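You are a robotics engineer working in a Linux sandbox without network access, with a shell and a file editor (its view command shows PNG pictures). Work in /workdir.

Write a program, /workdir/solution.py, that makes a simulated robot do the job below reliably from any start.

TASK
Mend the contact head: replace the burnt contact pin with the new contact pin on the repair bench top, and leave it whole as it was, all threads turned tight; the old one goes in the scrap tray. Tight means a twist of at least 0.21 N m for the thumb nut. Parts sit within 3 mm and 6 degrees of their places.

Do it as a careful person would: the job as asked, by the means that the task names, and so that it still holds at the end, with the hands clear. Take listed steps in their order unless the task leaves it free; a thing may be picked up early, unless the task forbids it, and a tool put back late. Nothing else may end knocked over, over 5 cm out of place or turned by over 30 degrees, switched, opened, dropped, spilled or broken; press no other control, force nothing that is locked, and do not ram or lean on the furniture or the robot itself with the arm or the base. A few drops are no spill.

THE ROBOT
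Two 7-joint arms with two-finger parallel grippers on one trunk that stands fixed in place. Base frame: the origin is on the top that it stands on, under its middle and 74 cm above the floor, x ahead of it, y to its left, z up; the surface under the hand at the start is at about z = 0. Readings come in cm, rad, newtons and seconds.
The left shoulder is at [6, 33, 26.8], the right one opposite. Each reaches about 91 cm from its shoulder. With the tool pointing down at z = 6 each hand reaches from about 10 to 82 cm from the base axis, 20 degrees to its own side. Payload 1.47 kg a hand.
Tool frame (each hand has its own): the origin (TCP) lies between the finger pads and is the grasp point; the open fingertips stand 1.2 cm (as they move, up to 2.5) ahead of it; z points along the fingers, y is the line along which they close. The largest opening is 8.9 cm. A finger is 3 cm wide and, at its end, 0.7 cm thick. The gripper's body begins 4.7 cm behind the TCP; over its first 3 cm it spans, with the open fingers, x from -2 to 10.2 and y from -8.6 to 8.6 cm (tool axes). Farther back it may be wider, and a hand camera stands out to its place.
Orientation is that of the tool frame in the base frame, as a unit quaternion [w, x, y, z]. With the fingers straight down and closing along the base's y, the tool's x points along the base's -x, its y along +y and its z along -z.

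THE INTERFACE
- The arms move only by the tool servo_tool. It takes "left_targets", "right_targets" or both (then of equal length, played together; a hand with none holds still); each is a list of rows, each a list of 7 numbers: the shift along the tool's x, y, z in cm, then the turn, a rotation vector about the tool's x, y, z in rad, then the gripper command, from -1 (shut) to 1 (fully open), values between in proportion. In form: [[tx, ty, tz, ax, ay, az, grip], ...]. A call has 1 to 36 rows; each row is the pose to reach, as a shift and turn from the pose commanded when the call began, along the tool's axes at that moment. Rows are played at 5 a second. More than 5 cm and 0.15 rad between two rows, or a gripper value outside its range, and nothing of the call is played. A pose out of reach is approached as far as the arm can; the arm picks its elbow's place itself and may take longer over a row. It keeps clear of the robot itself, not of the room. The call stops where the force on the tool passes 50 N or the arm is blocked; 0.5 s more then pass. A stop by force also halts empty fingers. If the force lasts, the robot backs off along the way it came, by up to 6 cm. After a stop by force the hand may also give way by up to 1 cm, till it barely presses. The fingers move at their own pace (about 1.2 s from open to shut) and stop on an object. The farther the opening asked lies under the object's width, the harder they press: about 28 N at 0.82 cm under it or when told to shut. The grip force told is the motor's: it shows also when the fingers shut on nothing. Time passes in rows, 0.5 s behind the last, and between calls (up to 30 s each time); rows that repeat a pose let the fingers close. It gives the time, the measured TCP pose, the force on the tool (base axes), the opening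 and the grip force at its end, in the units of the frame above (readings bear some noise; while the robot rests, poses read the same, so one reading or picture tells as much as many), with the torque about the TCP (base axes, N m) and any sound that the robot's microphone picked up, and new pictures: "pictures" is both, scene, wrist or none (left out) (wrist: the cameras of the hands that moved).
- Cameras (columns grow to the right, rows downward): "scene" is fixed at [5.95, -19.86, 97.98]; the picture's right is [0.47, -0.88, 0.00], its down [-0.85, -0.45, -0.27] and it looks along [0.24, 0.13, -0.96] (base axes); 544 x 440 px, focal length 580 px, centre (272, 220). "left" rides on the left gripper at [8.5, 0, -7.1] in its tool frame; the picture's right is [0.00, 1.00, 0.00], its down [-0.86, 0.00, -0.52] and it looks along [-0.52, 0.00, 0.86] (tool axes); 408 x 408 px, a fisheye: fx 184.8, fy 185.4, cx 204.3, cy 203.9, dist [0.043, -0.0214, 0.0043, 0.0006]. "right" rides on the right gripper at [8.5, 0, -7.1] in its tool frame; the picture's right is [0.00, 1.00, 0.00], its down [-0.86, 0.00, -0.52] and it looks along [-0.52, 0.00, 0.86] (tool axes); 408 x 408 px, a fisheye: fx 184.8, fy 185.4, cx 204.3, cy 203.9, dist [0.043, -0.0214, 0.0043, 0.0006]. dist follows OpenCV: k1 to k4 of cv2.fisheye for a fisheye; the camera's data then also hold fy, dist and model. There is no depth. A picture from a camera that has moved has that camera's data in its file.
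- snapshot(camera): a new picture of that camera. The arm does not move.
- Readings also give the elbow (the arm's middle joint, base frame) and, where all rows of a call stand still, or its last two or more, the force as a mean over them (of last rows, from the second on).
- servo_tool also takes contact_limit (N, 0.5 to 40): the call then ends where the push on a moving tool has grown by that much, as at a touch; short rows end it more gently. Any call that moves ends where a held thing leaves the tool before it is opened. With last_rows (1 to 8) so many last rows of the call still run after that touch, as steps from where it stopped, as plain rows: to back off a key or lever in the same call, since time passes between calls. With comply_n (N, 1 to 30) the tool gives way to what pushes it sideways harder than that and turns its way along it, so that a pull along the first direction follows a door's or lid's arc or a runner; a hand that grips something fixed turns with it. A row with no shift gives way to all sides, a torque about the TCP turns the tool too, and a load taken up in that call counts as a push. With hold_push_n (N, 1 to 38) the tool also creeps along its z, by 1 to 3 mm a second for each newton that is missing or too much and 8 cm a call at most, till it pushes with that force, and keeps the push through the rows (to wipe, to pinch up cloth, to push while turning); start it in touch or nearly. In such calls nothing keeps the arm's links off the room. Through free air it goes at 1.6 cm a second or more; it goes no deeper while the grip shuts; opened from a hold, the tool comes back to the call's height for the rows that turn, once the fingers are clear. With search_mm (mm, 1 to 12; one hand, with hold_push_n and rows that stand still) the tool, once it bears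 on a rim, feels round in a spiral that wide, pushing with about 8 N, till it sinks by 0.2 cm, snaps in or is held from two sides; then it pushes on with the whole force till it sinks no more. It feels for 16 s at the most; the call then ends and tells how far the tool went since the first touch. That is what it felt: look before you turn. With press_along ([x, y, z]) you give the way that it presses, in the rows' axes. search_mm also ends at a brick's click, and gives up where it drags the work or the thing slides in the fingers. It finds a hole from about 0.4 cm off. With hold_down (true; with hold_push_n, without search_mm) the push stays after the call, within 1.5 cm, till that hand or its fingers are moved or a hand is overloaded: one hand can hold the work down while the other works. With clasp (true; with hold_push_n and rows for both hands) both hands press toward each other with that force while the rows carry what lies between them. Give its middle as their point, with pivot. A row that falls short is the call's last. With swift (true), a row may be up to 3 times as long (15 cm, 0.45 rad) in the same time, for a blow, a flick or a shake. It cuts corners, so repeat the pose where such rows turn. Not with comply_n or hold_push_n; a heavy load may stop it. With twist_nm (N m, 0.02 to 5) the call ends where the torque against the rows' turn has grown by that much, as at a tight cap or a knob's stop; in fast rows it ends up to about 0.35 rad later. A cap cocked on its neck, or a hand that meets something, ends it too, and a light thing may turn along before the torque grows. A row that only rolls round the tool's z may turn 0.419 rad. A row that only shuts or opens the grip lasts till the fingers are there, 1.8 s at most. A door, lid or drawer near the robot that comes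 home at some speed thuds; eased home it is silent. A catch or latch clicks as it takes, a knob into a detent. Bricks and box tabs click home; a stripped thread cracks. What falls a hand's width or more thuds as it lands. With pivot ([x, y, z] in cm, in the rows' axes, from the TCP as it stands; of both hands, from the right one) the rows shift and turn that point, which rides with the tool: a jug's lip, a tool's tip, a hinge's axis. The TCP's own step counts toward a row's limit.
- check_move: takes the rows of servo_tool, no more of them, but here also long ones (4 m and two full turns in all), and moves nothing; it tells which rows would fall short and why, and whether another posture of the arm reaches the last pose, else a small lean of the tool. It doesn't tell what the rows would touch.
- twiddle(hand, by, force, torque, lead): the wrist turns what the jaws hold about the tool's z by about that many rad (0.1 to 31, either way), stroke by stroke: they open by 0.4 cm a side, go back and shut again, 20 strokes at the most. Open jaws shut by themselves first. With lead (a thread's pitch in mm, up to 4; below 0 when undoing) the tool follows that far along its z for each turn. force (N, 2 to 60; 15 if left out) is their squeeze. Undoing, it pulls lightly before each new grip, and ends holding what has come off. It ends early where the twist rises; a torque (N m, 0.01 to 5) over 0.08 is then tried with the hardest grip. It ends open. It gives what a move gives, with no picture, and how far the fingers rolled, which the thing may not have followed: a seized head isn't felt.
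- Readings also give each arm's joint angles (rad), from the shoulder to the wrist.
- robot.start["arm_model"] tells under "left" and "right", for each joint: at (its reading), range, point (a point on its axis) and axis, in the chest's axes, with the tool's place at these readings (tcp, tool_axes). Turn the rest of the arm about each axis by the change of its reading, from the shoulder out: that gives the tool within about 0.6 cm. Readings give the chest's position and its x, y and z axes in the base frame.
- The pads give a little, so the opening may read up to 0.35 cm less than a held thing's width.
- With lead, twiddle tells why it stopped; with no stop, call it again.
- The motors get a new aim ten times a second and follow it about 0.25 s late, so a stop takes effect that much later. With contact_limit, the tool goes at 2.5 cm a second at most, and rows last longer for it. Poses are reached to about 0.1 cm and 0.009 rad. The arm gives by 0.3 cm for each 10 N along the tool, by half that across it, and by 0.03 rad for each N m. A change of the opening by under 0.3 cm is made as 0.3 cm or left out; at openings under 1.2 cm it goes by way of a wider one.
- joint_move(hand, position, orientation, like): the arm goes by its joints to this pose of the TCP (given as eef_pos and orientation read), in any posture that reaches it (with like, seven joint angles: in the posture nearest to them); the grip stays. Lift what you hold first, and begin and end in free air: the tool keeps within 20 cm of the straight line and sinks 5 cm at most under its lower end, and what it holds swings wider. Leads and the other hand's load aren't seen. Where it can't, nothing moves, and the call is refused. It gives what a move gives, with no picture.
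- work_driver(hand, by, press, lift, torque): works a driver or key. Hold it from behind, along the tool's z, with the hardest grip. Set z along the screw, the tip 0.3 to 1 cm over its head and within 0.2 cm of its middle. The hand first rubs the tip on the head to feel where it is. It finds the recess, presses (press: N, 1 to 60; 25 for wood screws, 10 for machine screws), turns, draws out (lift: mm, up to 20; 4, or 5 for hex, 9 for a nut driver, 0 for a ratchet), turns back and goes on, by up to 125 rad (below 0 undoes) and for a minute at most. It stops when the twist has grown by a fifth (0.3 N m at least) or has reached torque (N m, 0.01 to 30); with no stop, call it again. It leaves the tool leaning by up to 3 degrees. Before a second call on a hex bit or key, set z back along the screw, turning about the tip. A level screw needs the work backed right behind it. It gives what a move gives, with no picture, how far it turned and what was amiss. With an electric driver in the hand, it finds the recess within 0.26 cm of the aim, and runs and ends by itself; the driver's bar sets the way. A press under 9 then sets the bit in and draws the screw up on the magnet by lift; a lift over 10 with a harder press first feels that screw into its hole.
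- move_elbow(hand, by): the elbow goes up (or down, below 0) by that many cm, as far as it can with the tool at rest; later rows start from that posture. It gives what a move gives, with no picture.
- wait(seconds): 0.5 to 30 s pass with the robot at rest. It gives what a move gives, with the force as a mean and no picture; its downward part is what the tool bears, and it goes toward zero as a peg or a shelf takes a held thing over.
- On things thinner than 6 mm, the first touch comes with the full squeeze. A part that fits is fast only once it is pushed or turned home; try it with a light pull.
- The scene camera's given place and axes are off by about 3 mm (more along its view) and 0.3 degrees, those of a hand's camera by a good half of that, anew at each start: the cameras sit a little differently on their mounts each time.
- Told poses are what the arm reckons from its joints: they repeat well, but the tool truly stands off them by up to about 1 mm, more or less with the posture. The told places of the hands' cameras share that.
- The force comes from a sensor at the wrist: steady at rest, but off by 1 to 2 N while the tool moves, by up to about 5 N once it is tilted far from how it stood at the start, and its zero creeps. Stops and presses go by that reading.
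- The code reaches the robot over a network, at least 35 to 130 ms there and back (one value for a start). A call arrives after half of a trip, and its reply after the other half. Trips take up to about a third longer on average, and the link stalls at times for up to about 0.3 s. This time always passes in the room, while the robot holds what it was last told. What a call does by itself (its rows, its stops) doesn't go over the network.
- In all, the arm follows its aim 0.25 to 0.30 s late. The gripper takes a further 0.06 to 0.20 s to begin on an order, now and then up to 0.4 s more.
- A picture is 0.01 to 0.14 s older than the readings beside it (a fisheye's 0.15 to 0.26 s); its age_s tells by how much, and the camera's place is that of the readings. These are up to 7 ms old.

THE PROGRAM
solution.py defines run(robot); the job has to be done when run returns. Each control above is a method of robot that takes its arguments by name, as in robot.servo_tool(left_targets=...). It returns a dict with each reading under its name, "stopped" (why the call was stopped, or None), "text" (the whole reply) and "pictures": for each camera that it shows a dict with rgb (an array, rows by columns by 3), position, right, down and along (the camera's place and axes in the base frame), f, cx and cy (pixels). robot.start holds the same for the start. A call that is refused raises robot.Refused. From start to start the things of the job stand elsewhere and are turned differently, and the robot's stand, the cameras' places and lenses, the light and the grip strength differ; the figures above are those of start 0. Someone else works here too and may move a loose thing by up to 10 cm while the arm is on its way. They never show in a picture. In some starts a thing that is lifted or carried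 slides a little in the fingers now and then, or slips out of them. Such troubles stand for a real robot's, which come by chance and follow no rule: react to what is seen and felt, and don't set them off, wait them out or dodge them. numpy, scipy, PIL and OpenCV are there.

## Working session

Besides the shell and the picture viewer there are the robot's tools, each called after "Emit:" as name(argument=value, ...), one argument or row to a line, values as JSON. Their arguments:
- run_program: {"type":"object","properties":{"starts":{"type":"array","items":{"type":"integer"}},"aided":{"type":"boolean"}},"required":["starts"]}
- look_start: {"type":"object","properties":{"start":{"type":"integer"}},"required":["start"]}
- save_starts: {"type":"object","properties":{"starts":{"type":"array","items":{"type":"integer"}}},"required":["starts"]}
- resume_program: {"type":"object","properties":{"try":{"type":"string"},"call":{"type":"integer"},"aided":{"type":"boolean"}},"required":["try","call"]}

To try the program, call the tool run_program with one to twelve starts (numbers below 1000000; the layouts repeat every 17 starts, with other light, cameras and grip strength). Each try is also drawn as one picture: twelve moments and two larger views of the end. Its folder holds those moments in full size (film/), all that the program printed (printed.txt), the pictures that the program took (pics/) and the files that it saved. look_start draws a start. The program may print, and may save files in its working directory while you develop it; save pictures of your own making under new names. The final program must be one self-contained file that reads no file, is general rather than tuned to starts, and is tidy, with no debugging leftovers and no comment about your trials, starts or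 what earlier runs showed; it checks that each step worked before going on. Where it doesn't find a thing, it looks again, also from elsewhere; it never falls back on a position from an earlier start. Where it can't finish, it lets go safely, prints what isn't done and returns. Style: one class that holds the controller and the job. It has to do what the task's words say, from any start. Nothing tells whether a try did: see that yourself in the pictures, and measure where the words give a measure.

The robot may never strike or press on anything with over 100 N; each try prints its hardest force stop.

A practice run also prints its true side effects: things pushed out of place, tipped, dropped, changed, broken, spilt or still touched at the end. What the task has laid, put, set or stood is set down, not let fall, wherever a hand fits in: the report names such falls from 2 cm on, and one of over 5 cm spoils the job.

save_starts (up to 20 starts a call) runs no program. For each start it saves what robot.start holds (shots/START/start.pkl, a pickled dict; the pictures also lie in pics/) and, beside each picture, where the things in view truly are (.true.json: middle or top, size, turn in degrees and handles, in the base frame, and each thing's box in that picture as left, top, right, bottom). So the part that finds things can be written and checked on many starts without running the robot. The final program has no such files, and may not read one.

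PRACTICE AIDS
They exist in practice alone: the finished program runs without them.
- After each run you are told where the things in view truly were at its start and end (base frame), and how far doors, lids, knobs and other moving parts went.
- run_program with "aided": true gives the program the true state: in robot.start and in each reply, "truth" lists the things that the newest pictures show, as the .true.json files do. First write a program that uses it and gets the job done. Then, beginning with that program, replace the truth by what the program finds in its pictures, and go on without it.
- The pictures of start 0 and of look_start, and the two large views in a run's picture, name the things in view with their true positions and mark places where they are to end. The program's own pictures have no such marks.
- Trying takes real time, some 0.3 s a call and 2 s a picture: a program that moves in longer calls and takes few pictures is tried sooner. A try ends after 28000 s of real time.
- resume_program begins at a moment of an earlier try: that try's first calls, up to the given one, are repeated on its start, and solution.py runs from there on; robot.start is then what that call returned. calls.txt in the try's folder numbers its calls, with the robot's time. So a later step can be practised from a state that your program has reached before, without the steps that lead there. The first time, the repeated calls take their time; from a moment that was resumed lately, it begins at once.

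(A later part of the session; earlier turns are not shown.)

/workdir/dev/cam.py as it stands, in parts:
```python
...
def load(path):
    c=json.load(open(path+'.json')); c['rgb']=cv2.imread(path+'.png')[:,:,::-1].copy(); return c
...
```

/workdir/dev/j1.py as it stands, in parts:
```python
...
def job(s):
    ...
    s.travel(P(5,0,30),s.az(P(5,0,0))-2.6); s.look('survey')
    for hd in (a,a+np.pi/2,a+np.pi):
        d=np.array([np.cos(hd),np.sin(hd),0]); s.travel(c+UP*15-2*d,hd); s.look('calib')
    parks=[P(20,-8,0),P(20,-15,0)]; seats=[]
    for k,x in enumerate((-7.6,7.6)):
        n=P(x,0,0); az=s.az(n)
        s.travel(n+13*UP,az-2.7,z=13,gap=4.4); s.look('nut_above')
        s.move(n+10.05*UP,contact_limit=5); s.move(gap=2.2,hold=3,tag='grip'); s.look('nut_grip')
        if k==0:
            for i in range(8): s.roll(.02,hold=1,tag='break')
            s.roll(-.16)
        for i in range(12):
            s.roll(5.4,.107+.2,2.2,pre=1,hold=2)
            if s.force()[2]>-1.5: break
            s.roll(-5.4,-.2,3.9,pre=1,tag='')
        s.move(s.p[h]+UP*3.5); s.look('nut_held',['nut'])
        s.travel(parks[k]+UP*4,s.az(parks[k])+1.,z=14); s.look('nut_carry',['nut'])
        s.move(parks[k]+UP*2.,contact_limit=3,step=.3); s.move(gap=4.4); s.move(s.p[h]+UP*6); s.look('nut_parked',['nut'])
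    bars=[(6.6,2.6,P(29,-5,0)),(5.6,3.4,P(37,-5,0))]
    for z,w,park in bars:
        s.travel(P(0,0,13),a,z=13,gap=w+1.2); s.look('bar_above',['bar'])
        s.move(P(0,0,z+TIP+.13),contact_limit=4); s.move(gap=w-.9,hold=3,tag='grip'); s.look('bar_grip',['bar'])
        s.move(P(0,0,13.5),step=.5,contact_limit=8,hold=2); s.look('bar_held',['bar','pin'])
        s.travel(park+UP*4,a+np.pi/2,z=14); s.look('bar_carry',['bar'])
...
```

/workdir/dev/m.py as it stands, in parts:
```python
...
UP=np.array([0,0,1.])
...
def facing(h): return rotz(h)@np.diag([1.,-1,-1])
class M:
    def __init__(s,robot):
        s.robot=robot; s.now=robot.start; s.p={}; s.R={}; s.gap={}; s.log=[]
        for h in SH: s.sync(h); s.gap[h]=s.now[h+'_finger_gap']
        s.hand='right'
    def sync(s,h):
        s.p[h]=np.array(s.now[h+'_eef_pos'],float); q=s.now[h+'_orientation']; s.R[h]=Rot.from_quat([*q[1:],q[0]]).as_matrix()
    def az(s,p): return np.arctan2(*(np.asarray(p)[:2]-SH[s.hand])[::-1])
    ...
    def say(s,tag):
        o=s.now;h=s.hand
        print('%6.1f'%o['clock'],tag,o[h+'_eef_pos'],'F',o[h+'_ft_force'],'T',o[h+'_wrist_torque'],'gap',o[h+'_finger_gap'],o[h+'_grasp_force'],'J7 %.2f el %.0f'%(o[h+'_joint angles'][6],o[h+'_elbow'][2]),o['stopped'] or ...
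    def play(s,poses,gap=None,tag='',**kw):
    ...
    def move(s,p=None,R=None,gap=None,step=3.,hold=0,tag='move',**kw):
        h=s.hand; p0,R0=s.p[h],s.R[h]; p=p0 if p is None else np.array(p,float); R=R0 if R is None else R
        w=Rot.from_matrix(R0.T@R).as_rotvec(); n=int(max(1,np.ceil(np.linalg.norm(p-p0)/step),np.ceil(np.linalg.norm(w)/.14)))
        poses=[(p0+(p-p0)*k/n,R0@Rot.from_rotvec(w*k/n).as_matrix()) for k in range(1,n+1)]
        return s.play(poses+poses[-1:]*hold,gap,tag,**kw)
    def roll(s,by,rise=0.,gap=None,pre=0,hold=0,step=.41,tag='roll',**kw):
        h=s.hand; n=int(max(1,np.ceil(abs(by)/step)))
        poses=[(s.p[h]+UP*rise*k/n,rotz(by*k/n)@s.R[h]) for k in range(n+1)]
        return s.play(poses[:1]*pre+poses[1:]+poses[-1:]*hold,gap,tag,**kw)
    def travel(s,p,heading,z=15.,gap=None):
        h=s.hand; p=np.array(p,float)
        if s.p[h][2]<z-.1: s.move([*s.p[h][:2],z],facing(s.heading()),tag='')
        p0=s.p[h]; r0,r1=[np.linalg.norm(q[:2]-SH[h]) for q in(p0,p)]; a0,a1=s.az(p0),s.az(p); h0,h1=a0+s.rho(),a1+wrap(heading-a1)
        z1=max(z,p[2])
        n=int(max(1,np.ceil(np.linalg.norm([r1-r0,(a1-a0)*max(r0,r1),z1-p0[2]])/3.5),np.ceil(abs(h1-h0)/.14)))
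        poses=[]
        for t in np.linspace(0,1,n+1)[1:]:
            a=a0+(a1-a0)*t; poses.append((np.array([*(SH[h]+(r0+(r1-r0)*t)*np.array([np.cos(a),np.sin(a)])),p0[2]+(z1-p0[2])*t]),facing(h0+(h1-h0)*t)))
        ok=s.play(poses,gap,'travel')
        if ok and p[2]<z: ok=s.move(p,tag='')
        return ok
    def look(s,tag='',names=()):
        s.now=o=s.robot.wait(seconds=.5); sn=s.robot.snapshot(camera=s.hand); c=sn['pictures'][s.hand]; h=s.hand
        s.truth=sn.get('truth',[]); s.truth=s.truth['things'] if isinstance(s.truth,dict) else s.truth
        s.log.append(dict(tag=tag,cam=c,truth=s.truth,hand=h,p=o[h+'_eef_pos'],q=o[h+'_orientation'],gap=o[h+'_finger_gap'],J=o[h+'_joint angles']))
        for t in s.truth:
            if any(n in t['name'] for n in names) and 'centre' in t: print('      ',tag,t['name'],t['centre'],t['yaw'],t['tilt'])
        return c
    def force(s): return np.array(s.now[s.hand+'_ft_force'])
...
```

```bash
cd /workdir; R=$(ls -d runs/* | tail -1); grep -m1 "stopped in" $R/printed.txt | cut -c130-; grep travel $R/printed.txt | head -8 | cut -c1-150; cat > dev/show.py <<'EOF'
import sys,pickle; sys.path.insert(0,'/workdir/dev')
from cam import *
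def sheet(ims,cols,out='/workdir/pics/a.png'):
    ims=list(ims)+[np.zeros_like(ims[0])]*(-len(ims)%cols)
    cv2.imwrite(out,np.vstack([np.hstack(ims[r:r+cols]) for r in range(0,len(ims),cols)])[:,:,::-1])
def crop(e,box=(0,0,408,408),k=1.,label=''):
    im=cv2.resize(e['cam']['rgb'][box[1]:box[3],box[0]:box[2]],None,fx=k,fy=k,interpolation=cv2.INTER_CUBIC)
    cv2.putText(im,label+e['tag'],(5,18),0,.6,(255,255,0),1); return im
if __name__=='__main__':
    L=pickle.load(open(sys.argv[1]+'/log.pkl','rb'))
    if len(sys.argv)==2: print([(i,e['tag']) for i,e in enumerate(L)])
    else:
        idx=eval(sys.argv[2]); box=eval(sys.argv[3]); k=float(sys.argv[4]); cols=int(sys.argv[5])
        sheet([crop(L[i],box,k,str(i)+' ') for i in idx],cols)
EOF
python3 dev/show.py $R; python3 dev/show.py $R "[0,1,2,3,4,7,8,-5,-4]" "(24,24,384,344)" 1.5 3
```

```text
d): the force on the tool changed by as much as was asked; the commanded pose now lies on the row's line, as far along as the tool got
   3.7 travel [24.04, 14.41, 49.95] F [0.3, -0.2, 0.0] T [0.03, 0.04, -0.01] gap 1.96 0.1 J7 -2.45 el 54 
   6.3 travel [29.5, -21.36, 29.94] F [0.1, -0.1, -0.3] T [0.01, 0.04, 0.0] gap 8.88 0.0 J7 2.04 el 47 
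   9.9 travel [24.59, -16.4, 14.95] F [-0.3, -0.1, 0.0] T [0.02, -0.04, 0.0] gap 8.88 0.0 J7 1.04 el 49 
  14.0 travel [24.62, -19.17, 15.01] F [0.2, 0.2, 0.1] T [-0.03, 0.02, -0.01] gap 8.88 0.1 J7 -0.33 el 50 
  18.1 travel [27.44, -19.21, 14.93] F [-0.1, 0.3, -0.3] T [-0.05, 0.0, 0.0] gap 8.88 0.0 J7 -1.72 el 53 
  25.8 travel [20.67, -12.45, 12.95] F [0.1, 0.2, 0.1] T [-0.03, 0.01, 0.0] gap 4.44 0.1 J7 2.06 el 45 
 103.5 travel [34.51, -37.62, 14.02] F [0.2, -0.1, -0.2] T [-0.01, 0.04, 0.0] gap 3.0 21.6 J7 -0.91 el 55 
 117.5 travel [31.4, -23.17, 13.01] F [0.5, 0.0, 0.3] T [0.01, 0.08, -0.01] gap 4.36 0.1 J7 2.29 el 52 
[(0, 'survey'), (1, 'calib'), (2, 'calib'), (3, 'calib'), (4, 'nut_above'), (5, 'nut_grip'), (6, 'nut_held'), (7, 'nut_carry'), (8, 'nut_parked'), (9, 'nut_above'), (10, 'nut_grip'), (11, 'nut_held'), (12, 'nut_carry'), (13, 'nut_parked'), (14, 'bar_above'), (15, 'bar_grip'), (16, 'bar_held'), (17, 'bar_carry'), (18, 'bar_parked'), (19, 'bar_above'), (20, 'bar_grip'), (21, 'bar_held'), (22, 'bar_carry'), (23, 'bar_parked'), (24, 'bare'), (25, 'bare'), (26, 'bare'), (27, 'pin_above'), (28, 'pin_grip'), (29, 'pin_held'), (30, 'pin_held'), (31, 'tray'), (32, 'pin_tray'), (33, 'socket'), (34, 'socket'), (35, 'new_above'), (36, 'new_at'), (37, 'new_grip'), (38, 'new_held'), (39, 'new_over'), (40, 'new_in')]
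```

View /workdir/pics/a.png

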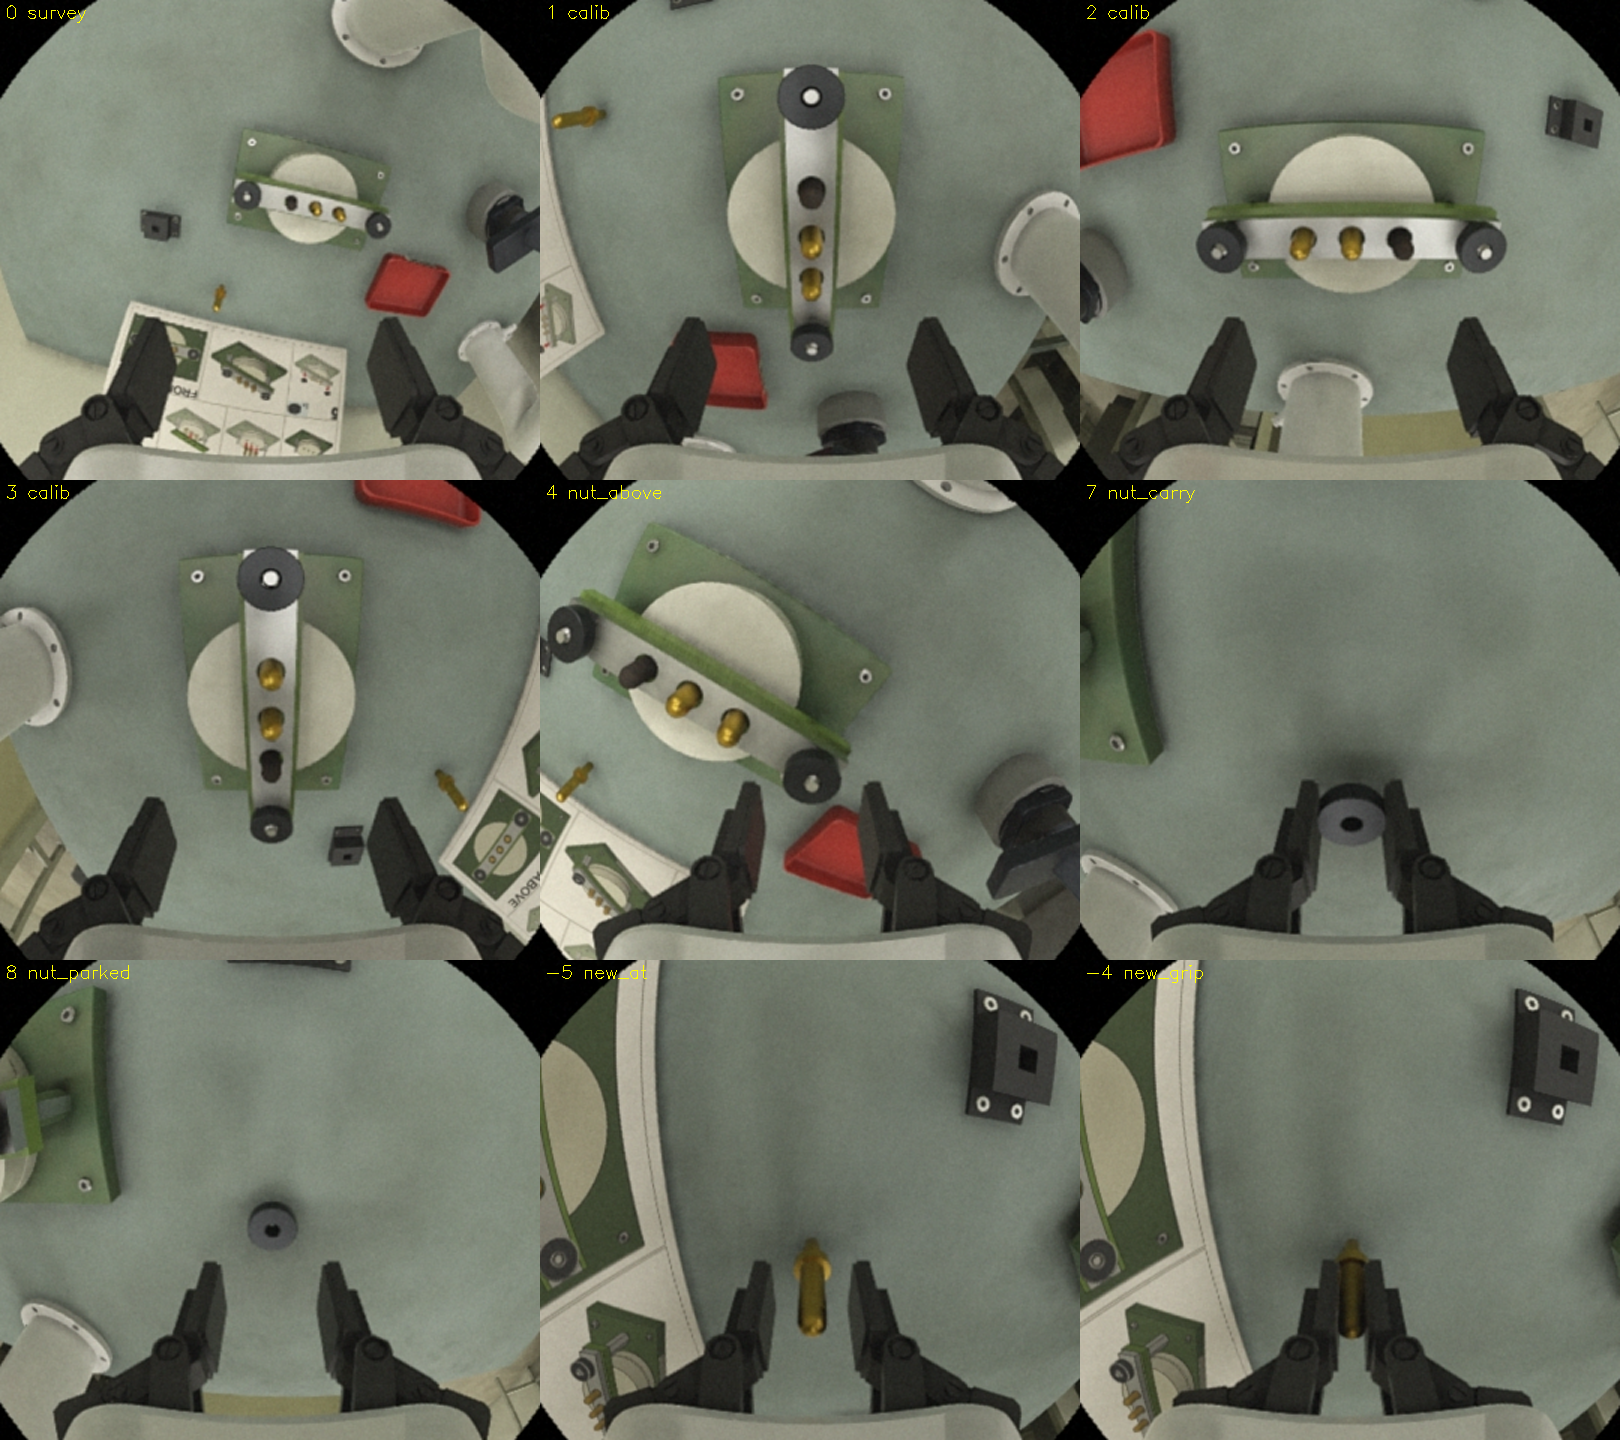

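```bash
cd /workdir; python3 - <<'EOF'
s=open('dev/m.py').read()
s=s.replace("""                s.sync(h)
                if s.now['stopped']: return False
            else: s.p[h],s.R[h]=part[-1]
""","""                p0,R0=s.p[h],s.R[h]; s.sync(h); d=part[-1][0]-p0
                if "row's line" in (s.now['stopped'] or '') and np.linalg.norm(d)>1e-6 and np.allclose(R0,part[-1][1]):
                    s.p[h]=p0+d*(d@(s.p[h]-p0))/(d@d); s.R[h]=R0
                if s.now['stopped']: return False
            else: s.p[h],s.R[h]=part[-1]
""")
s=s.replace("""        if ok and p[2]<z: ok""","""        s.p[h]=(s.p[h]+np.array(s.now[h+'_eef_pos']))/2
        if ok: s.move([*p[:2],z1],facing(heading),tag='')
        if ok and p[2]<z: ok""")
s=s.replace("o['stopped'] or '',*","(o['stopped'] or '')[:11]+(o['stopped'] or '')[28:90],*")
open('dev/m.py','w').write(s)
j=open('dev/j1.py').read()
j=j.replace("""        if k==0:
            for i in range(8): s.roll(.02,hold=1,tag='break')
            s.roll(-.16)
""","")
j=j.replace("""            if s.force()[2]>-1.5: break
            s.roll(-5.4,-.2,3.9,pre=1,tag='')
""","""            if s.force()[2]>-3.5:
                z=s.p[h].copy()
                if s.move(z+.6*UP,step=.15,contact_limit=4,tag='pull'): break
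                s.move(z,tag='')
            s.roll(-5.4,-.2,3.9,pre=1,tag='')
""")
j+="""    s.move(gap=2.6); s.move(s.p[h]+UP*5); s.look('new_set',['pin'])
    for z,w,park in bars[::-1]:
        s.travel(park+UP*8,a+np.pi/2,z=14,gap=w+1.4); s.look('bar_pick',['bar'])
        s.move(park+UP*(TIP+.2),contact_limit=4); s.move(gap=w-.9,hold=3,tag='grip'); s.look('bar_grip2',['bar'])
        s.travel(P(0,0,12.8),a,z=14); s.look('bar_over',['bar','pin'])
        s.move(P(0,0,z+TIP-.2),contact_limit=4,step=.2); s.look('bar_in',['bar','pin'])
        s.move(gap=w+1.2); s.move(P(0,0,14)); s.look('bar_set',['bar','pin'])
    for k,x in enumerate((-7.6,7.6)):
        n=P(x,0,0); az=s.az(n)
        s.travel(parks[k]+UP*8,s.az(parks[k])+1.,z=14,gap=4.4); s.look('nut_pick',['nut'])
        s.move(parks[k]+UP*2.65,contact_limit=4); s.move(gap=2.2,hold=3,tag='grip'); s.look('nut_grip2',['nut'])
        s.travel(n+UP*12.8,az+2.7,z=14); s.look('nut_over',['nut'])
        s.move(n+UP*10.2,contact_limit=3,step=.2); s.look('nut_on',['nut'])
        s.move(s.p[h]-.1*UP,hold=2)
        for i in range(10):
            ok=s.roll(-5.4,-.107,2.2,pre=1,hold=2,twist_nm=.1)
            if i<2 or not ok: s.look('nut_turn',['nut'])
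            if not ok: break
            s.roll(5.4,0,3.9,pre=1,tag='')
        s.move(gap=0,hold=2)
        for i in range(12):
            s.roll(-.02,hold=1,tag='tight')
            if s.now[h+'_wrist_torque'][2]>.35: break
        s.move(gap=4.4,hold=2); s.move(n+UP*14); s.look('nut_done',['nut'])
"""
open('dev/j1.py','w').write(j)
EOF
cat dev/m.py dev/j1.py > solution.py
```

```text
(no output)
```

Emit:
run_program(
  starts=[0],
  aided=true,
)

```text
start 0: the program ran to its end; ended at 609 s after 370 calls; force stops 0; side effects: none; picture: runs/011_start0/film.png
truly, at the start (base frame, cm): contact pin middle [24.0, -15.8, 6.3], turned -45.0 degrees; contact pin middle [26.0, -17.8, 6.3], turned -45.0 degrees; contact pin middle [45.5, -11.5, 3.1], turned -67.0 degrees; guide bar middle [26.0, -17.8, 6.1], turned -45.0 degrees; clamp bar middle [26.0, -17.8, 7.0], turned -45.0 degrees; thumb nut middle [20.6, -12.4, 8.1], turned -45.0 degrees; thumb nut middle [31.4, -23.2, 8.1], turned -45.0 degrees; burnt contact pin middle [28.0, -19.8, 6.3], turned -45.0 degrees; scrap tray top [19.0, 4.8, 0.4], turned -45.0 degrees; leaflet middle [55.3, 3.8, 13.3], turned -49.0 degrees; contact head body middle [26.0, -17.8, 4.6], turned -45.0 degrees; scrap tray middle [19.0, 4.8, 1.3], turned -45.0 degrees
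truly, at the end (base frame, cm): contact pin middle [23.9, -15.8, 6.3], turned -45.0 degrees; contact pin middle [25.9, -17.8, 6.3], turned -45.0 degrees; contact pin middle [27.9, -19.8, 6.3], turned -58.0 degrees; guide bar middle [25.9, -17.9, 6.1], turned -44.0 degrees; clamp bar middle [25.8, -17.9, 7.0], turned -45.0 degrees; thumb nut middle [20.5, -12.5, 8.1], turned -38.0 degrees; thumb nut middle [31.3, -23.1, 8.1], turned -55.0 degrees; burnt contact pin middle [19.0, 4.8, 3.5], turned 162.0 degrees; scrap tray top [19.0, 4.9, 0.4], turned -45.0 degrees; contact head body middle [25.9, -17.8, 4.6], turned -45.0 degrees; scrap tray middle [19.0, 4.9, 1.3], turned -45.0 degrees; leaflet middle [55.3, 3.8, 13.3], turned -49.0 degrees
.9] T [0.1, 0.01, 0.02] gap 2.96 22.1 J7 2.37 el 54 
       nut_turn thumb nut [20.5, -12.5, 8.1] -38.0 0
       nut_turn thumb nut [31.3, -23.2, 8.7] 64.0 0
 553.8 roll [31.38, -23.1, 10.34] F [-0.8, 2.6, 0.1] T [0.1, -0.01, 0.02] gap 3.0 21.3 J7 2.37 el 54 
 562.0 roll [31.37, -23.1, 10.27] F [-1.9, 2.5, 1.1] T [0.08, 0.0, 0.0] gap 2.96 21.6 J7 2.36 el 54 
 571.5 roll [31.34, -23.12, 10.14] F [-1.2, 2.6, 0.7] T [0.06, 0.08, -0.01] gap 2.92 21.3 J7 2.37 el 54 
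 581.3 roll [31.37, -23.1, 10.09] F [-1.2, 2.1, 0.6] T [0.13, 0.08, -0.04] gap 2.96 21.7 J7 2.37 el 54 
 590.9 roll [31.41, -23.07, 9.91] F [-1.1, 0.0, 1.6] T [0.0, -0.09, -0.1] gap 3.0 21.6 J7 2.33 el 54 stopped in d): the torque grew by the amount asked; the commanded pose is
       nut_turn thumb nut [20.5, -12.5, 8.1] -38.0 0
       nut_turn thumb nut [31.3, -23.1, 8.1] -42.0 0
 593.2 move [31.41, -23.06, 9.92] F [0.0, 0.0, 0.1] T [0.03, 0.04, 0.03] gap 3.0 27.8 J7 2.32 el 54 
 594.2 tight [31.41, -23.07, 9.91] F [0.0, 0.0, 0.1] T [0.05, 0.06, 0.09] gap 3.0 27.6 J7 2.34 el 54 
 595.1 tight [31.41, -23.07, 9.91] F [-0.3, 0.0, 0.4] T [0.03, 0.0, 0.12] gap 3.0 27.5 J7 2.35 el 54 
 596.1 tight [31.41, -23.07, 9.91] F [0.0, 0.2, 0.3] T [0.08, 0.05, 0.1] gap 3.0 27.8 J7 2.37 el 54 
 597.1 tight [31.41, -23.07, 9.91] F [-0.3, -0.7, 0.4] T [0.01, -0.05, 0.1] gap 3.0 27.7 J7 2.39 el 54 
 598.1 tight [31.41, -23.07, 9.91] F [-0.2, -0.7, 0.2] T [0.02, -0.07, 0.11] gap 3.0 27.8 J7 2.41 el 54 
 599.0 tight [31.41, -23.07, 9.91] F [-0.5, -0.8, 1.4] T [0.0, -0.09, 0.07] gap 3.0 27.7 J7 2.42 el 54 
 600.0 tight [31.41, -23.07, 9.91] F [0.5, -1.3, 0.9] T [0.06, 0.01, 0.03] gap 3.0 27.9 J7 2.44 el 54 
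 601.0 tight [31.41, -23.08, 9.91] F [1.0, -0.3, 0.2] T [0.12, 0.17, 0.01] gap 3.0 27.9 J7 2.46 el 54 
 602.0 tight [31.41, -23.08, 9.91] F [0.1, 0.1, 0.2] T [0.06, 0.05, 0.12] gap 3.0 28.2 J7 2.48 el 54 
 602.9 tight [31.42, -23.08, 9.91] F [-0.5, -0.3, 1.0] T [0.01, -0.1, 0.02] gap 3.0 27.5 J7 2.50 el 54 
 603.9 tight [31.41, -23.08, 9.91] F [0.8, -0.5, 0.3] T [0.12, 0.14, 0.03] gap 3.0 27.7 J7 2.51 el 54 
 604.9 tight [31.42, -23.08, 9.91] F [0.6, -0.1, 0.2] T [0.09, 0.12, 0.09] gap 3.0 27.4 J7 2.53 el 54 
 606.5 move [31.42, -23.08, 9.9] F [0.2, -0.5, 0.2] T [0.06, 0.04, -0.01] gap 4.36 0.1 J7 2.53 el 54 
 607.4 move [31.37, -23.22, 14.02] F [0.4, -0.4, 0.4] T [0.06, 0.07, -0.01] gap 4.36 0.1 J7 2.53 el 52 
       nut_done thumb nut [20.5, -12.5, 8.1] -38.0 0
       nut_done thumb nut [31.3, -23.1, 8.1] -55.0 0
```

```bash
cd /workdir; R=$(ls -d runs/* | tail -1); grep -v "travel" $R/printed.txt | sed 's/the force on the tool changed by as much as was asked; the comm/CONTACT/; s/contact pin/pin/; s/^   *//' | awk '/ pin \[/ && !/pin_held|new_in|new_set|pin_tray|bar_set/ {next} {print}' | cut -c1-150 | sed -n '8,135p'
```

```text
77.2 roll [20.66, -12.47, 10.63] F [3.0, -0.7, -3.8] T [-0.02, -0.04, -0.02] gap 2.96 21.5 J7 -2.64 el 54 
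86.1 roll [20.67, -12.43, 10.71] F [3.6, -0.6, -3.3] T [0.01, -0.01, -0.02] gap 2.96 22.2 J7 -2.63 el 54 
87.3 pull [20.48, -12.54, 10.68] F [-5.1, -3.2, 1.1] T [-0.04, 0.09, 0.0] gap 2.96 22.0 J7 -2.62 el 54 stopped in ): the force on the tool changed by 
97.3 roll [20.65, -12.42, 11.05] F [0.1, 0.1, -0.3] T [-0.02, 0.03, 0.01] gap 3.0 21.7 J7 -2.62 el 54 
98.7 pull [20.67, -12.41, 11.66] F [0.2, 0.2, -0.2] T [-0.04, 0.04, -0.01] gap 3.0 21.7 J7 -2.62 el 54 
99.7 move [20.6, -12.45, 15.14] F [0.1, 0.1, -0.2] T [-0.02, 0.02, 0.0] gap 3.0 22.3 J7 -2.61 el 52 
nut_held thumb nut [20.4, -12.6, 13.2] -39.0 0
nut_held thumb nut [31.3, -23.1, 8.1] -44.0 0
nut_carry thumb nut [34.6, -37.4, 2.1] 160.0 0
nut_carry thumb nut [31.3, -23.1, 8.1] -44.0 0
 110.6 move [34.49, -37.61, 2.68] F [0.2, 0.0, 0.4] T [0.0, 0.05, 0.01] gap 3.0 20.9 J7 -0.94 el 57 stopped in ): the force on the tool changed by as 
 111.8 move [34.48, -37.61, 2.68] F [0.1, 0.1, 0.3] T [-0.01, 0.03, 0.0] gap 4.36 0.1 J7 -0.94 el 57 
 112.8 move [34.5, -37.59, 8.73] F [0.6, 0.0, 0.5] T [-0.01, 0.09, 0.0] gap 4.36 0.2 J7 -0.91 el 56 
nut_parked thumb nut [34.6, -37.5, 0.8] 160.0 0
nut_parked thumb nut [31.3, -23.1, 8.1] -44.0 0
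 123.8 move [31.39, -23.12, 10.07] F [0.3, 0.1, 0.3] T [-0.02, 0.05, 0.0] gap 4.36 0.1 J7 2.28 el 53 
 125.7 grip [31.36, -23.1, 10.07] F [0.2, 0.3, 0.3] T [-0.03, 0.09, -0.03] gap 3.0 21.8 J7 2.28 el 53 
 130.8 roll [31.36, -23.15, 10.19] F [1.6, 2.0, -6.1] T [-0.01, 0.04, 0.02] gap 3.0 21.0 J7 -2.52 el 55 
 139.4 roll [31.35, -23.14, 10.24] F [0.6, 2.2, -3.6] T [0.06, 0.02, 0.02] gap 2.96 21.4 J7 -2.50 el 55 
 147.7 roll [31.38, -23.15, 10.36] F [1.4, 0.7, -6.4] T [-0.01, 0.05, -0.02] gap 2.96 21.4 J7 -2.52 el 55 
 156.4 roll [31.36, -23.16, 10.47] F [1.6, 0.9, -5.8] T [0.0, 0.05, 0.02] gap 2.96 22.0 J7 -2.50 el 55 
 165.3 roll [31.37, -23.16, 10.56] F [1.3, 1.3, -5.3] T [0.01, 0.06, 0.02] gap 3.0 21.9 J7 -2.49 el 54 
 174.3 roll [31.35, -23.16, 10.7] F [1.3, 0.8, -5.3] T [0.0, 0.04, 0.02] gap 2.96 21.2 J7 -2.48 el 54 
 183.1 roll [31.42, -23.17, 11.02] F [0.3, -0.1, -0.3] T [0.0, 0.06, -0.02] gap 2.96 21.3 J7 -2.48 el 54 
 184.5 pull [31.39, -23.18, 11.59] F [0.4, 0.1, -0.4] T [-0.02, 0.07, 0.0] gap 2.96 21.8 J7 -2.48 el 54 
 185.5 move [31.35, -23.18, 15.12] F [0.5, 0.0, -0.4] T [0.0, 0.08, -0.01] gap 2.96 21.9 J7 -2.47 el 53 
nut_held thumb nut [34.6, -37.5, 0.8] 160.0 0
nut_held thumb nut [31.3, -23.2, 13.2] -39.0 0
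nut_carry thumb nut [34.6, -37.5, 0.8] 160.0 0
nut_carry thumb nut [29.6, -42.5, 2.1] -180.0 0
 195.9 move [29.56, -42.54, 2.68] F [0.4, 0.1, 0.2] T [-0.01, 0.05, 0.0] gap 2.96 21.7 J7 -0.85 el 56 stopped in ): the force on the tool changed by a
 197.1 move [29.56, -42.54, 2.67] F [0.4, 0.1, 0.1] T [-0.03, 0.08, 0.0] gap 4.36 0.1 J7 -0.85 el 56 
 198.0 move [29.48, -42.58, 8.7] F [0.7, -0.2, 0.2] T [0.03, 0.09, -0.01] gap 4.36 0.1 J7 -0.84 el 54 
nut_parked thumb nut [34.6, -37.5, 0.8] 160.0 0
nut_parked thumb nut [29.6, -42.5, 0.8] -180.0 0
bar_above guide bar [25.9, -17.8, 6.1] -44.0 0
bar_above clamp bar [25.9, -17.8, 7.0] -44.0 0
 206.8 move [26.01, -17.82, 9.14] F [0.5, 0.0, 0.3] T [-0.01, 0.1, 0.0] gap 3.84 0.1 J7 1.07 el 53 
 208.6 grip [25.99, -17.83, 9.13] F [-0.2, -0.4, 0.2] T [0.0, 0.09, 0.02] gap 2.6 24.3 J7 1.07 el 53 
bar_grip guide bar [25.9, -17.8, 6.1] -44.0 0
bar_grip clamp bar [25.9, -17.8, 7.0] -45.0 0
 211.3 move [26.03, -17.8, 11.9] F [0.6, -0.1, 0.0] T [0.0, 0.1, -0.01] gap 1.64 0.0 J7 1.07 el 52 stopped in ): the held thing left the tool; the com
bar_held guide bar [25.9, -17.8, 6.1] -44.0 0
bar_held clamp bar [25.8, -17.9, 7.0] -44.0 0
bar_carry guide bar [25.9, -17.8, 6.1] -44.0 0
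bar_carry clamp bar [25.8, -17.9, 7.0] -44.0 0
 221.4 move [42.99, -41.8, 2.56] F [0.4, 0.0, 0.6] T [0.02, 0.04, 0.01] gap 1.64 0.1 J7 -1.05 el 55 stopped in ): the force on the tool changed by as 
 222.8 move [42.99, -41.8, 2.55] F [0.3, 0.0, 0.1] T [0.0, 0.04, 0.0] gap 3.96 0.0 J7 -1.05 el 55 
 223.9 move [42.92, -41.82, 10.56] F [0.3, -0.1, -0.1] T [0.0, 0.05, -0.01] gap 3.96 0.1 J7 -1.00 el 56 
bar_parked guide bar [25.9, -17.8, 6.1] -44.0 0
bar_parked clamp bar [25.8, -17.9, 7.0] -44.0 0
bar_above guide bar [25.9, -17.8, 6.1] -44.0 0
bar_above clamp bar [25.8, -17.9, 7.0] -44.0 0
 233.4 move [25.99, -17.82, 8.15] F [0.5, -0.1, 0.2] T [0.02, 0.09, -0.01] gap 4.64 0.1 J7 1.10 el 54 
 235.1 grip [25.94, -17.84, 8.12] F [0.3, -0.2, 0.1] T [0.0, 0.08, 0.01] gap 3.4 27.8 J7 1.10 el 54 
bar_grip guide bar [25.9, -17.8, 6.1] -45.0 0
bar_grip clamp bar [25.9, -17.8, 7.0] -45.0 0
 239.4 move [25.97, -17.82, 13.44] F [0.4, -0.2, -1.8] T [0.02, 0.07, -0.01] gap 3.4 27.5 J7 1.10 el 51 
bar_held guide bar [25.9, -17.8, 11.4] -45.0 0
bar_held clamp bar [25.9, -17.8, 12.3] -45.0 0
bar_carry guide bar [48.7, -47.5, 1.9] 45.0 0
bar_carry clamp bar [48.6, -47.5, 2.8] 45.0 0
 250.0 move [48.68, -47.46, 2.54] F [0.3, -0.2, -1.8] T [0.03, 0.06, 0.01] gap 3.4 27.2 J7 -1.16 el 53 stopped in ): the force on the tool changed by 
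 251.2 move [48.68, -47.47, 2.55] F [0.4, -0.1, 0.1] T [0.01, 0.08, 0.0] gap 4.84 0.1 J7 -1.16 el 53 
 252.3 move [48.62, -47.44, 10.5] F [0.5, -0.1, -0.2] T [0.0, 0.08, 0.0] gap 4.84 0.0 J7 -1.13 el 55 
bar_parked guide bar [48.7, -47.5, 0.5] 45.0 0
bar_parked clamp bar [48.6, -47.5, 1.4] 45.0 0
 279.1 move [27.93, -19.78, 9.01] F [0.3, 0.0, 0.2] T [0.0, 0.04, -0.01] gap 2.64 0.0 J7 1.07 el 54 
 281.1 grip [27.92, -19.78, 9.0] F [0.3, -0.1, 0.1] T [0.0, 0.05, -0.02] gap 1.2 27.9 J7 1.07 el 54 
 284.4 move [27.98, -19.77, 12.01] F [0.3, -0.3, -0.5] T [0.04, 0.06, -0.01] gap 1.2 28.1 J7 1.07 el 53 
pin_held pin [23.9, -15.9, 6.3] -44.0 0
pin_held pin [25.9, -17.8, 6.3] -44.0 0
pin_held pin [45.5, -11.5, 3.1] -67.0 0
pin_held burnt pin [27.9, -19.7, 9.3] -44.0 0
 286.5 move [27.89, -19.81, 16.5] F [0.4, -0.2, -0.8] T [0.03, 0.07, 0.0] gap 1.2 28.4 J7 1.07 el 51 
pin_held pin [23.9, -15.9, 6.3] -44.0 0
pin_held pin [25.9, -17.8, 6.3] -44.0 0
pin_held pin [45.5, -11.5, 3.1] -67.0 0
pin_held burnt pin [27.9, -19.8, 13.8] -44.0 0
 298.6 move [18.95, 4.82, 6.19] F [0.5, -0.4, 0.8] T [0.01, 0.06, 0.0] gap 1.2 28.1 J7 -1.53 el 56 stopped in ): the force on the tool changed by as m
 299.7 move [18.94, 4.82, 6.19] F [0.3, -0.2, 0.2] T [0.02, 0.05, 0.0] gap 3.0 0.1 J7 -1.53 el 56 
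 300.9 move [18.9, 4.84, 14.27] F [0.7, 0.2, 0.6] T [-0.04, 0.1, -0.01] gap 3.0 0.1 J7 -1.60 el 57 
pin_tray burnt pin [19.0, 4.8, 3.5] 162.0 0
 322.9 move [45.45, -11.46, 5.78] F [0.5, -0.1, 0.5] T [0.0, 0.1, 0.0] gap 3.48 0.1 J7 1.50 el 54 
 325.9 grip [45.45, -11.47, 5.79] F [0.6, -0.1, 0.2] T [0.0, 0.09, 0.0] gap 1.2 27.4 J7 1.50 el 54 
 328.1 move [45.43, -11.48, 10.04] F [0.3, 0.0, -0.4] T [-0.01, 0.06, 0.0] gap 1.2 28.7 J7 1.41 el 55 
 337.0 move [27.94, -19.77, 10.66] F [-0.3, 0.3, -0.1] T [0.08, 0.11, 0.0] gap 1.2 28.2 J7 0.96 el 52 stopped in ): the force on the tool changed by a
new_in pin [23.9, -15.9, 6.3] -44.0 0
new_in pin [25.9, -17.8, 6.3] -44.0 0
new_in pin [28.0, -19.8, 8.0] -67.0 0
new_in burnt pin [19.0, 4.8, 3.5] 162.0 0
 339.3 move [27.94, -19.77, 10.67] F [0.3, -0.3, 0.2] T [0.03, 0.05, 0.0] gap 2.56 0.1 J7 0.96 el 52 
 340.2 move [27.96, -19.84, 15.7] F [0.3, -0.3, 0.2] T [0.04, 0.06, -0.01] gap 2.56 0.0 J7 0.96 el 50 
new_set pin [23.9, -15.9, 6.3] -44.0 0
new_set pin [25.9, -17.8, 6.3] -44.0 0
new_set pin [27.9, -19.8, 6.3] -60.0 0
new_set burnt pin [19.0, 4.8, 3.5] 162.0 0
bar_pick guide bar [48.7, -47.5, 0.5] 45.0 0
bar_pick clamp bar [48.6, -47.5, 1.4] 45.0 0
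 350.1 move [48.59, -47.45, 2.71] F [0.3, -0.3, 0.4] T [0.04, 0.05, 0.0] gap 4.76 0.0 J7 -1.12 el 53 
 352.0 grip [48.58, -47.44, 2.73] F [-0.1, 0.1, 1.8] T [-0.12, 0.13, -0.01] gap 3.4 23.6 J7 -1.12 el 53 
bar_grip2 guide bar [48.6, -47.4, 0.5] 45.0 0
bar_grip2 clamp bar [48.6, -47.4, 1.4] 45.0 0
bar_over guide bar [26.0, -17.8, 10.7] -45.0 0
bar_over clamp bar [26.0, -17.8, 11.6] -44.0 0
 362.5 move [26.01, -17.81, 11.91] F [0.5, -0.1, -1.5] T [0.01, 0.09, -0.01] gap 3.4 23.9 J7 1.05 el 51 stopped in ): the force on the tool changed by
bar_in guide bar [26.0, -17.8, 9.7] -45.0 0
bar_in clamp bar [26.0, -17.8, 10.6] -44.0 0
 364.8 move [26.02, -17.79, 11.94] F [0.5, -0.2, 0.3] T [0.02, 0.08, -0.01] gap 4.64 0.1 J7 1.05 el 51 
 365.5 move [26.04, -17.75, 14.09] F [0.4, -0.2, 0.4] T [0.02, 0.07, -0.01] gap 4.64 0.0 J7 1.05 el 50 
bar_set pin [23.9, -15.8, 6.3] -45.0 0
bar_set pin [25.9, -17.8, 6.3] -45.0 0
bar_set pin [27.9, -19.8, 6.3] -58.0 0
bar_set guide bar [25.8, -17.8, 6.1] -45.0 0
bar_set clamp bar [25.8, -17.8, 7.0] -44.0 0
bar_set burnt pin [19.0, 4.8, 3.5] 162.0 0
bar_pick guide bar [25.8, -17.8, 6.1] -45.0 0
bar_pick clamp bar [25.8, -17.8, 7.0] -44.0 0
 375.3 move [42.97, -41.84, 2.65] F [0.5, -0.1, 0.2] T [0.02, 0.08, -0.01] gap 4.04 0.1 J7 -1.04 el 55 
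 377.1 grip [42.97, -41.84, 2.64] F [0.5, -0.1, 0.3] T [0.02, 0.08, -0.01] gap 1.72 0.0 J7 -1.04 el 55 
bar_grip2 guide bar [25.8, -17.8, 6.1] -45.0 0
bar_grip2 clamp bar [25.8, -17.8, 7.0] -44.0 0
bar_over guide bar [25.8, -17.8, 6.1] -45.0 0
bar_over clamp bar [25.8, -17.8, 7.0] -44.0 0
 389.3 move [26.05, -17.8, 9.93] F [0.7, -0.3, 0.7] T [0.0, 0.09, 0.01] gap 1.72 0.0 J7 1.05 el 52 stopped in d): the force on the tool changed by as 
bar_in guide bar [25.9, -17.8, 6.1] -45.0 0
bar_in clamp bar [25.8, -17.7, 7.0] -44.0 0
 391.6 move [26.05, -17.8, 9.92] F [0.5, -0.1, 0.2] T [-0.01, 0.09, -0.01] gap 3.84 0.0 J7 1.05 el 52 
```

```bash
cd /workdir; R=runs/011_start0; python3 dev/show.py $R | tr -d "'"; python3 dev/show.py $R "[15,21,22,23,24,25,33,39,44]" "(74,54,334,314)" 2.1 3
```

```text
[(0, survey), (1, calib), (2, calib), (3, calib), (4, nut_above), (5, nut_grip), (6, nut_held), (7, nut_carry), (8, nut_parked), (9, nut_above), (10, nut_grip), (11, nut_held), (12, nut_carry), (13, nut_parked), (14, bar_above), (15, bar_grip), (16, bar_held), (17, bar_carry), (18, bar_parked), (19, bar_above), (20, bar_grip), (21, bar_held), (22, bar_carry), (23, bar_parked), (24, bare), (25, bare), (26, bare), (27, pin_above), (28, pin_grip), (29, pin_held), (30, pin_held), (31, tray), (32, pin_tray), (33, socket), (34, socket), (35, new_above), (36, new_at), (37, new_grip), (38, new_held), (39, new_over), (40, new_in), (41, new_set), (42, bar_pick), (43, bar_grip2), (44, bar_over), (45, bar_in), (46, bar_set), (47, bar_pick), (48, bar_grip2), (49, bar_over), (50, bar_in), (51, bar_set), (52, nut_pick), (53, nut_grip2), (54, nut_over), (55, nut_on), (56, nut_turn), (57, nut_turn), (58, nut_turn), (59, nut_done), (60, nut_pick), (61, nut_grip2), (62, nut_over), (63, nut_on), (64, nut_turn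), (65, nut_turn), (66, nut_turn), (67, nut_done)]
```

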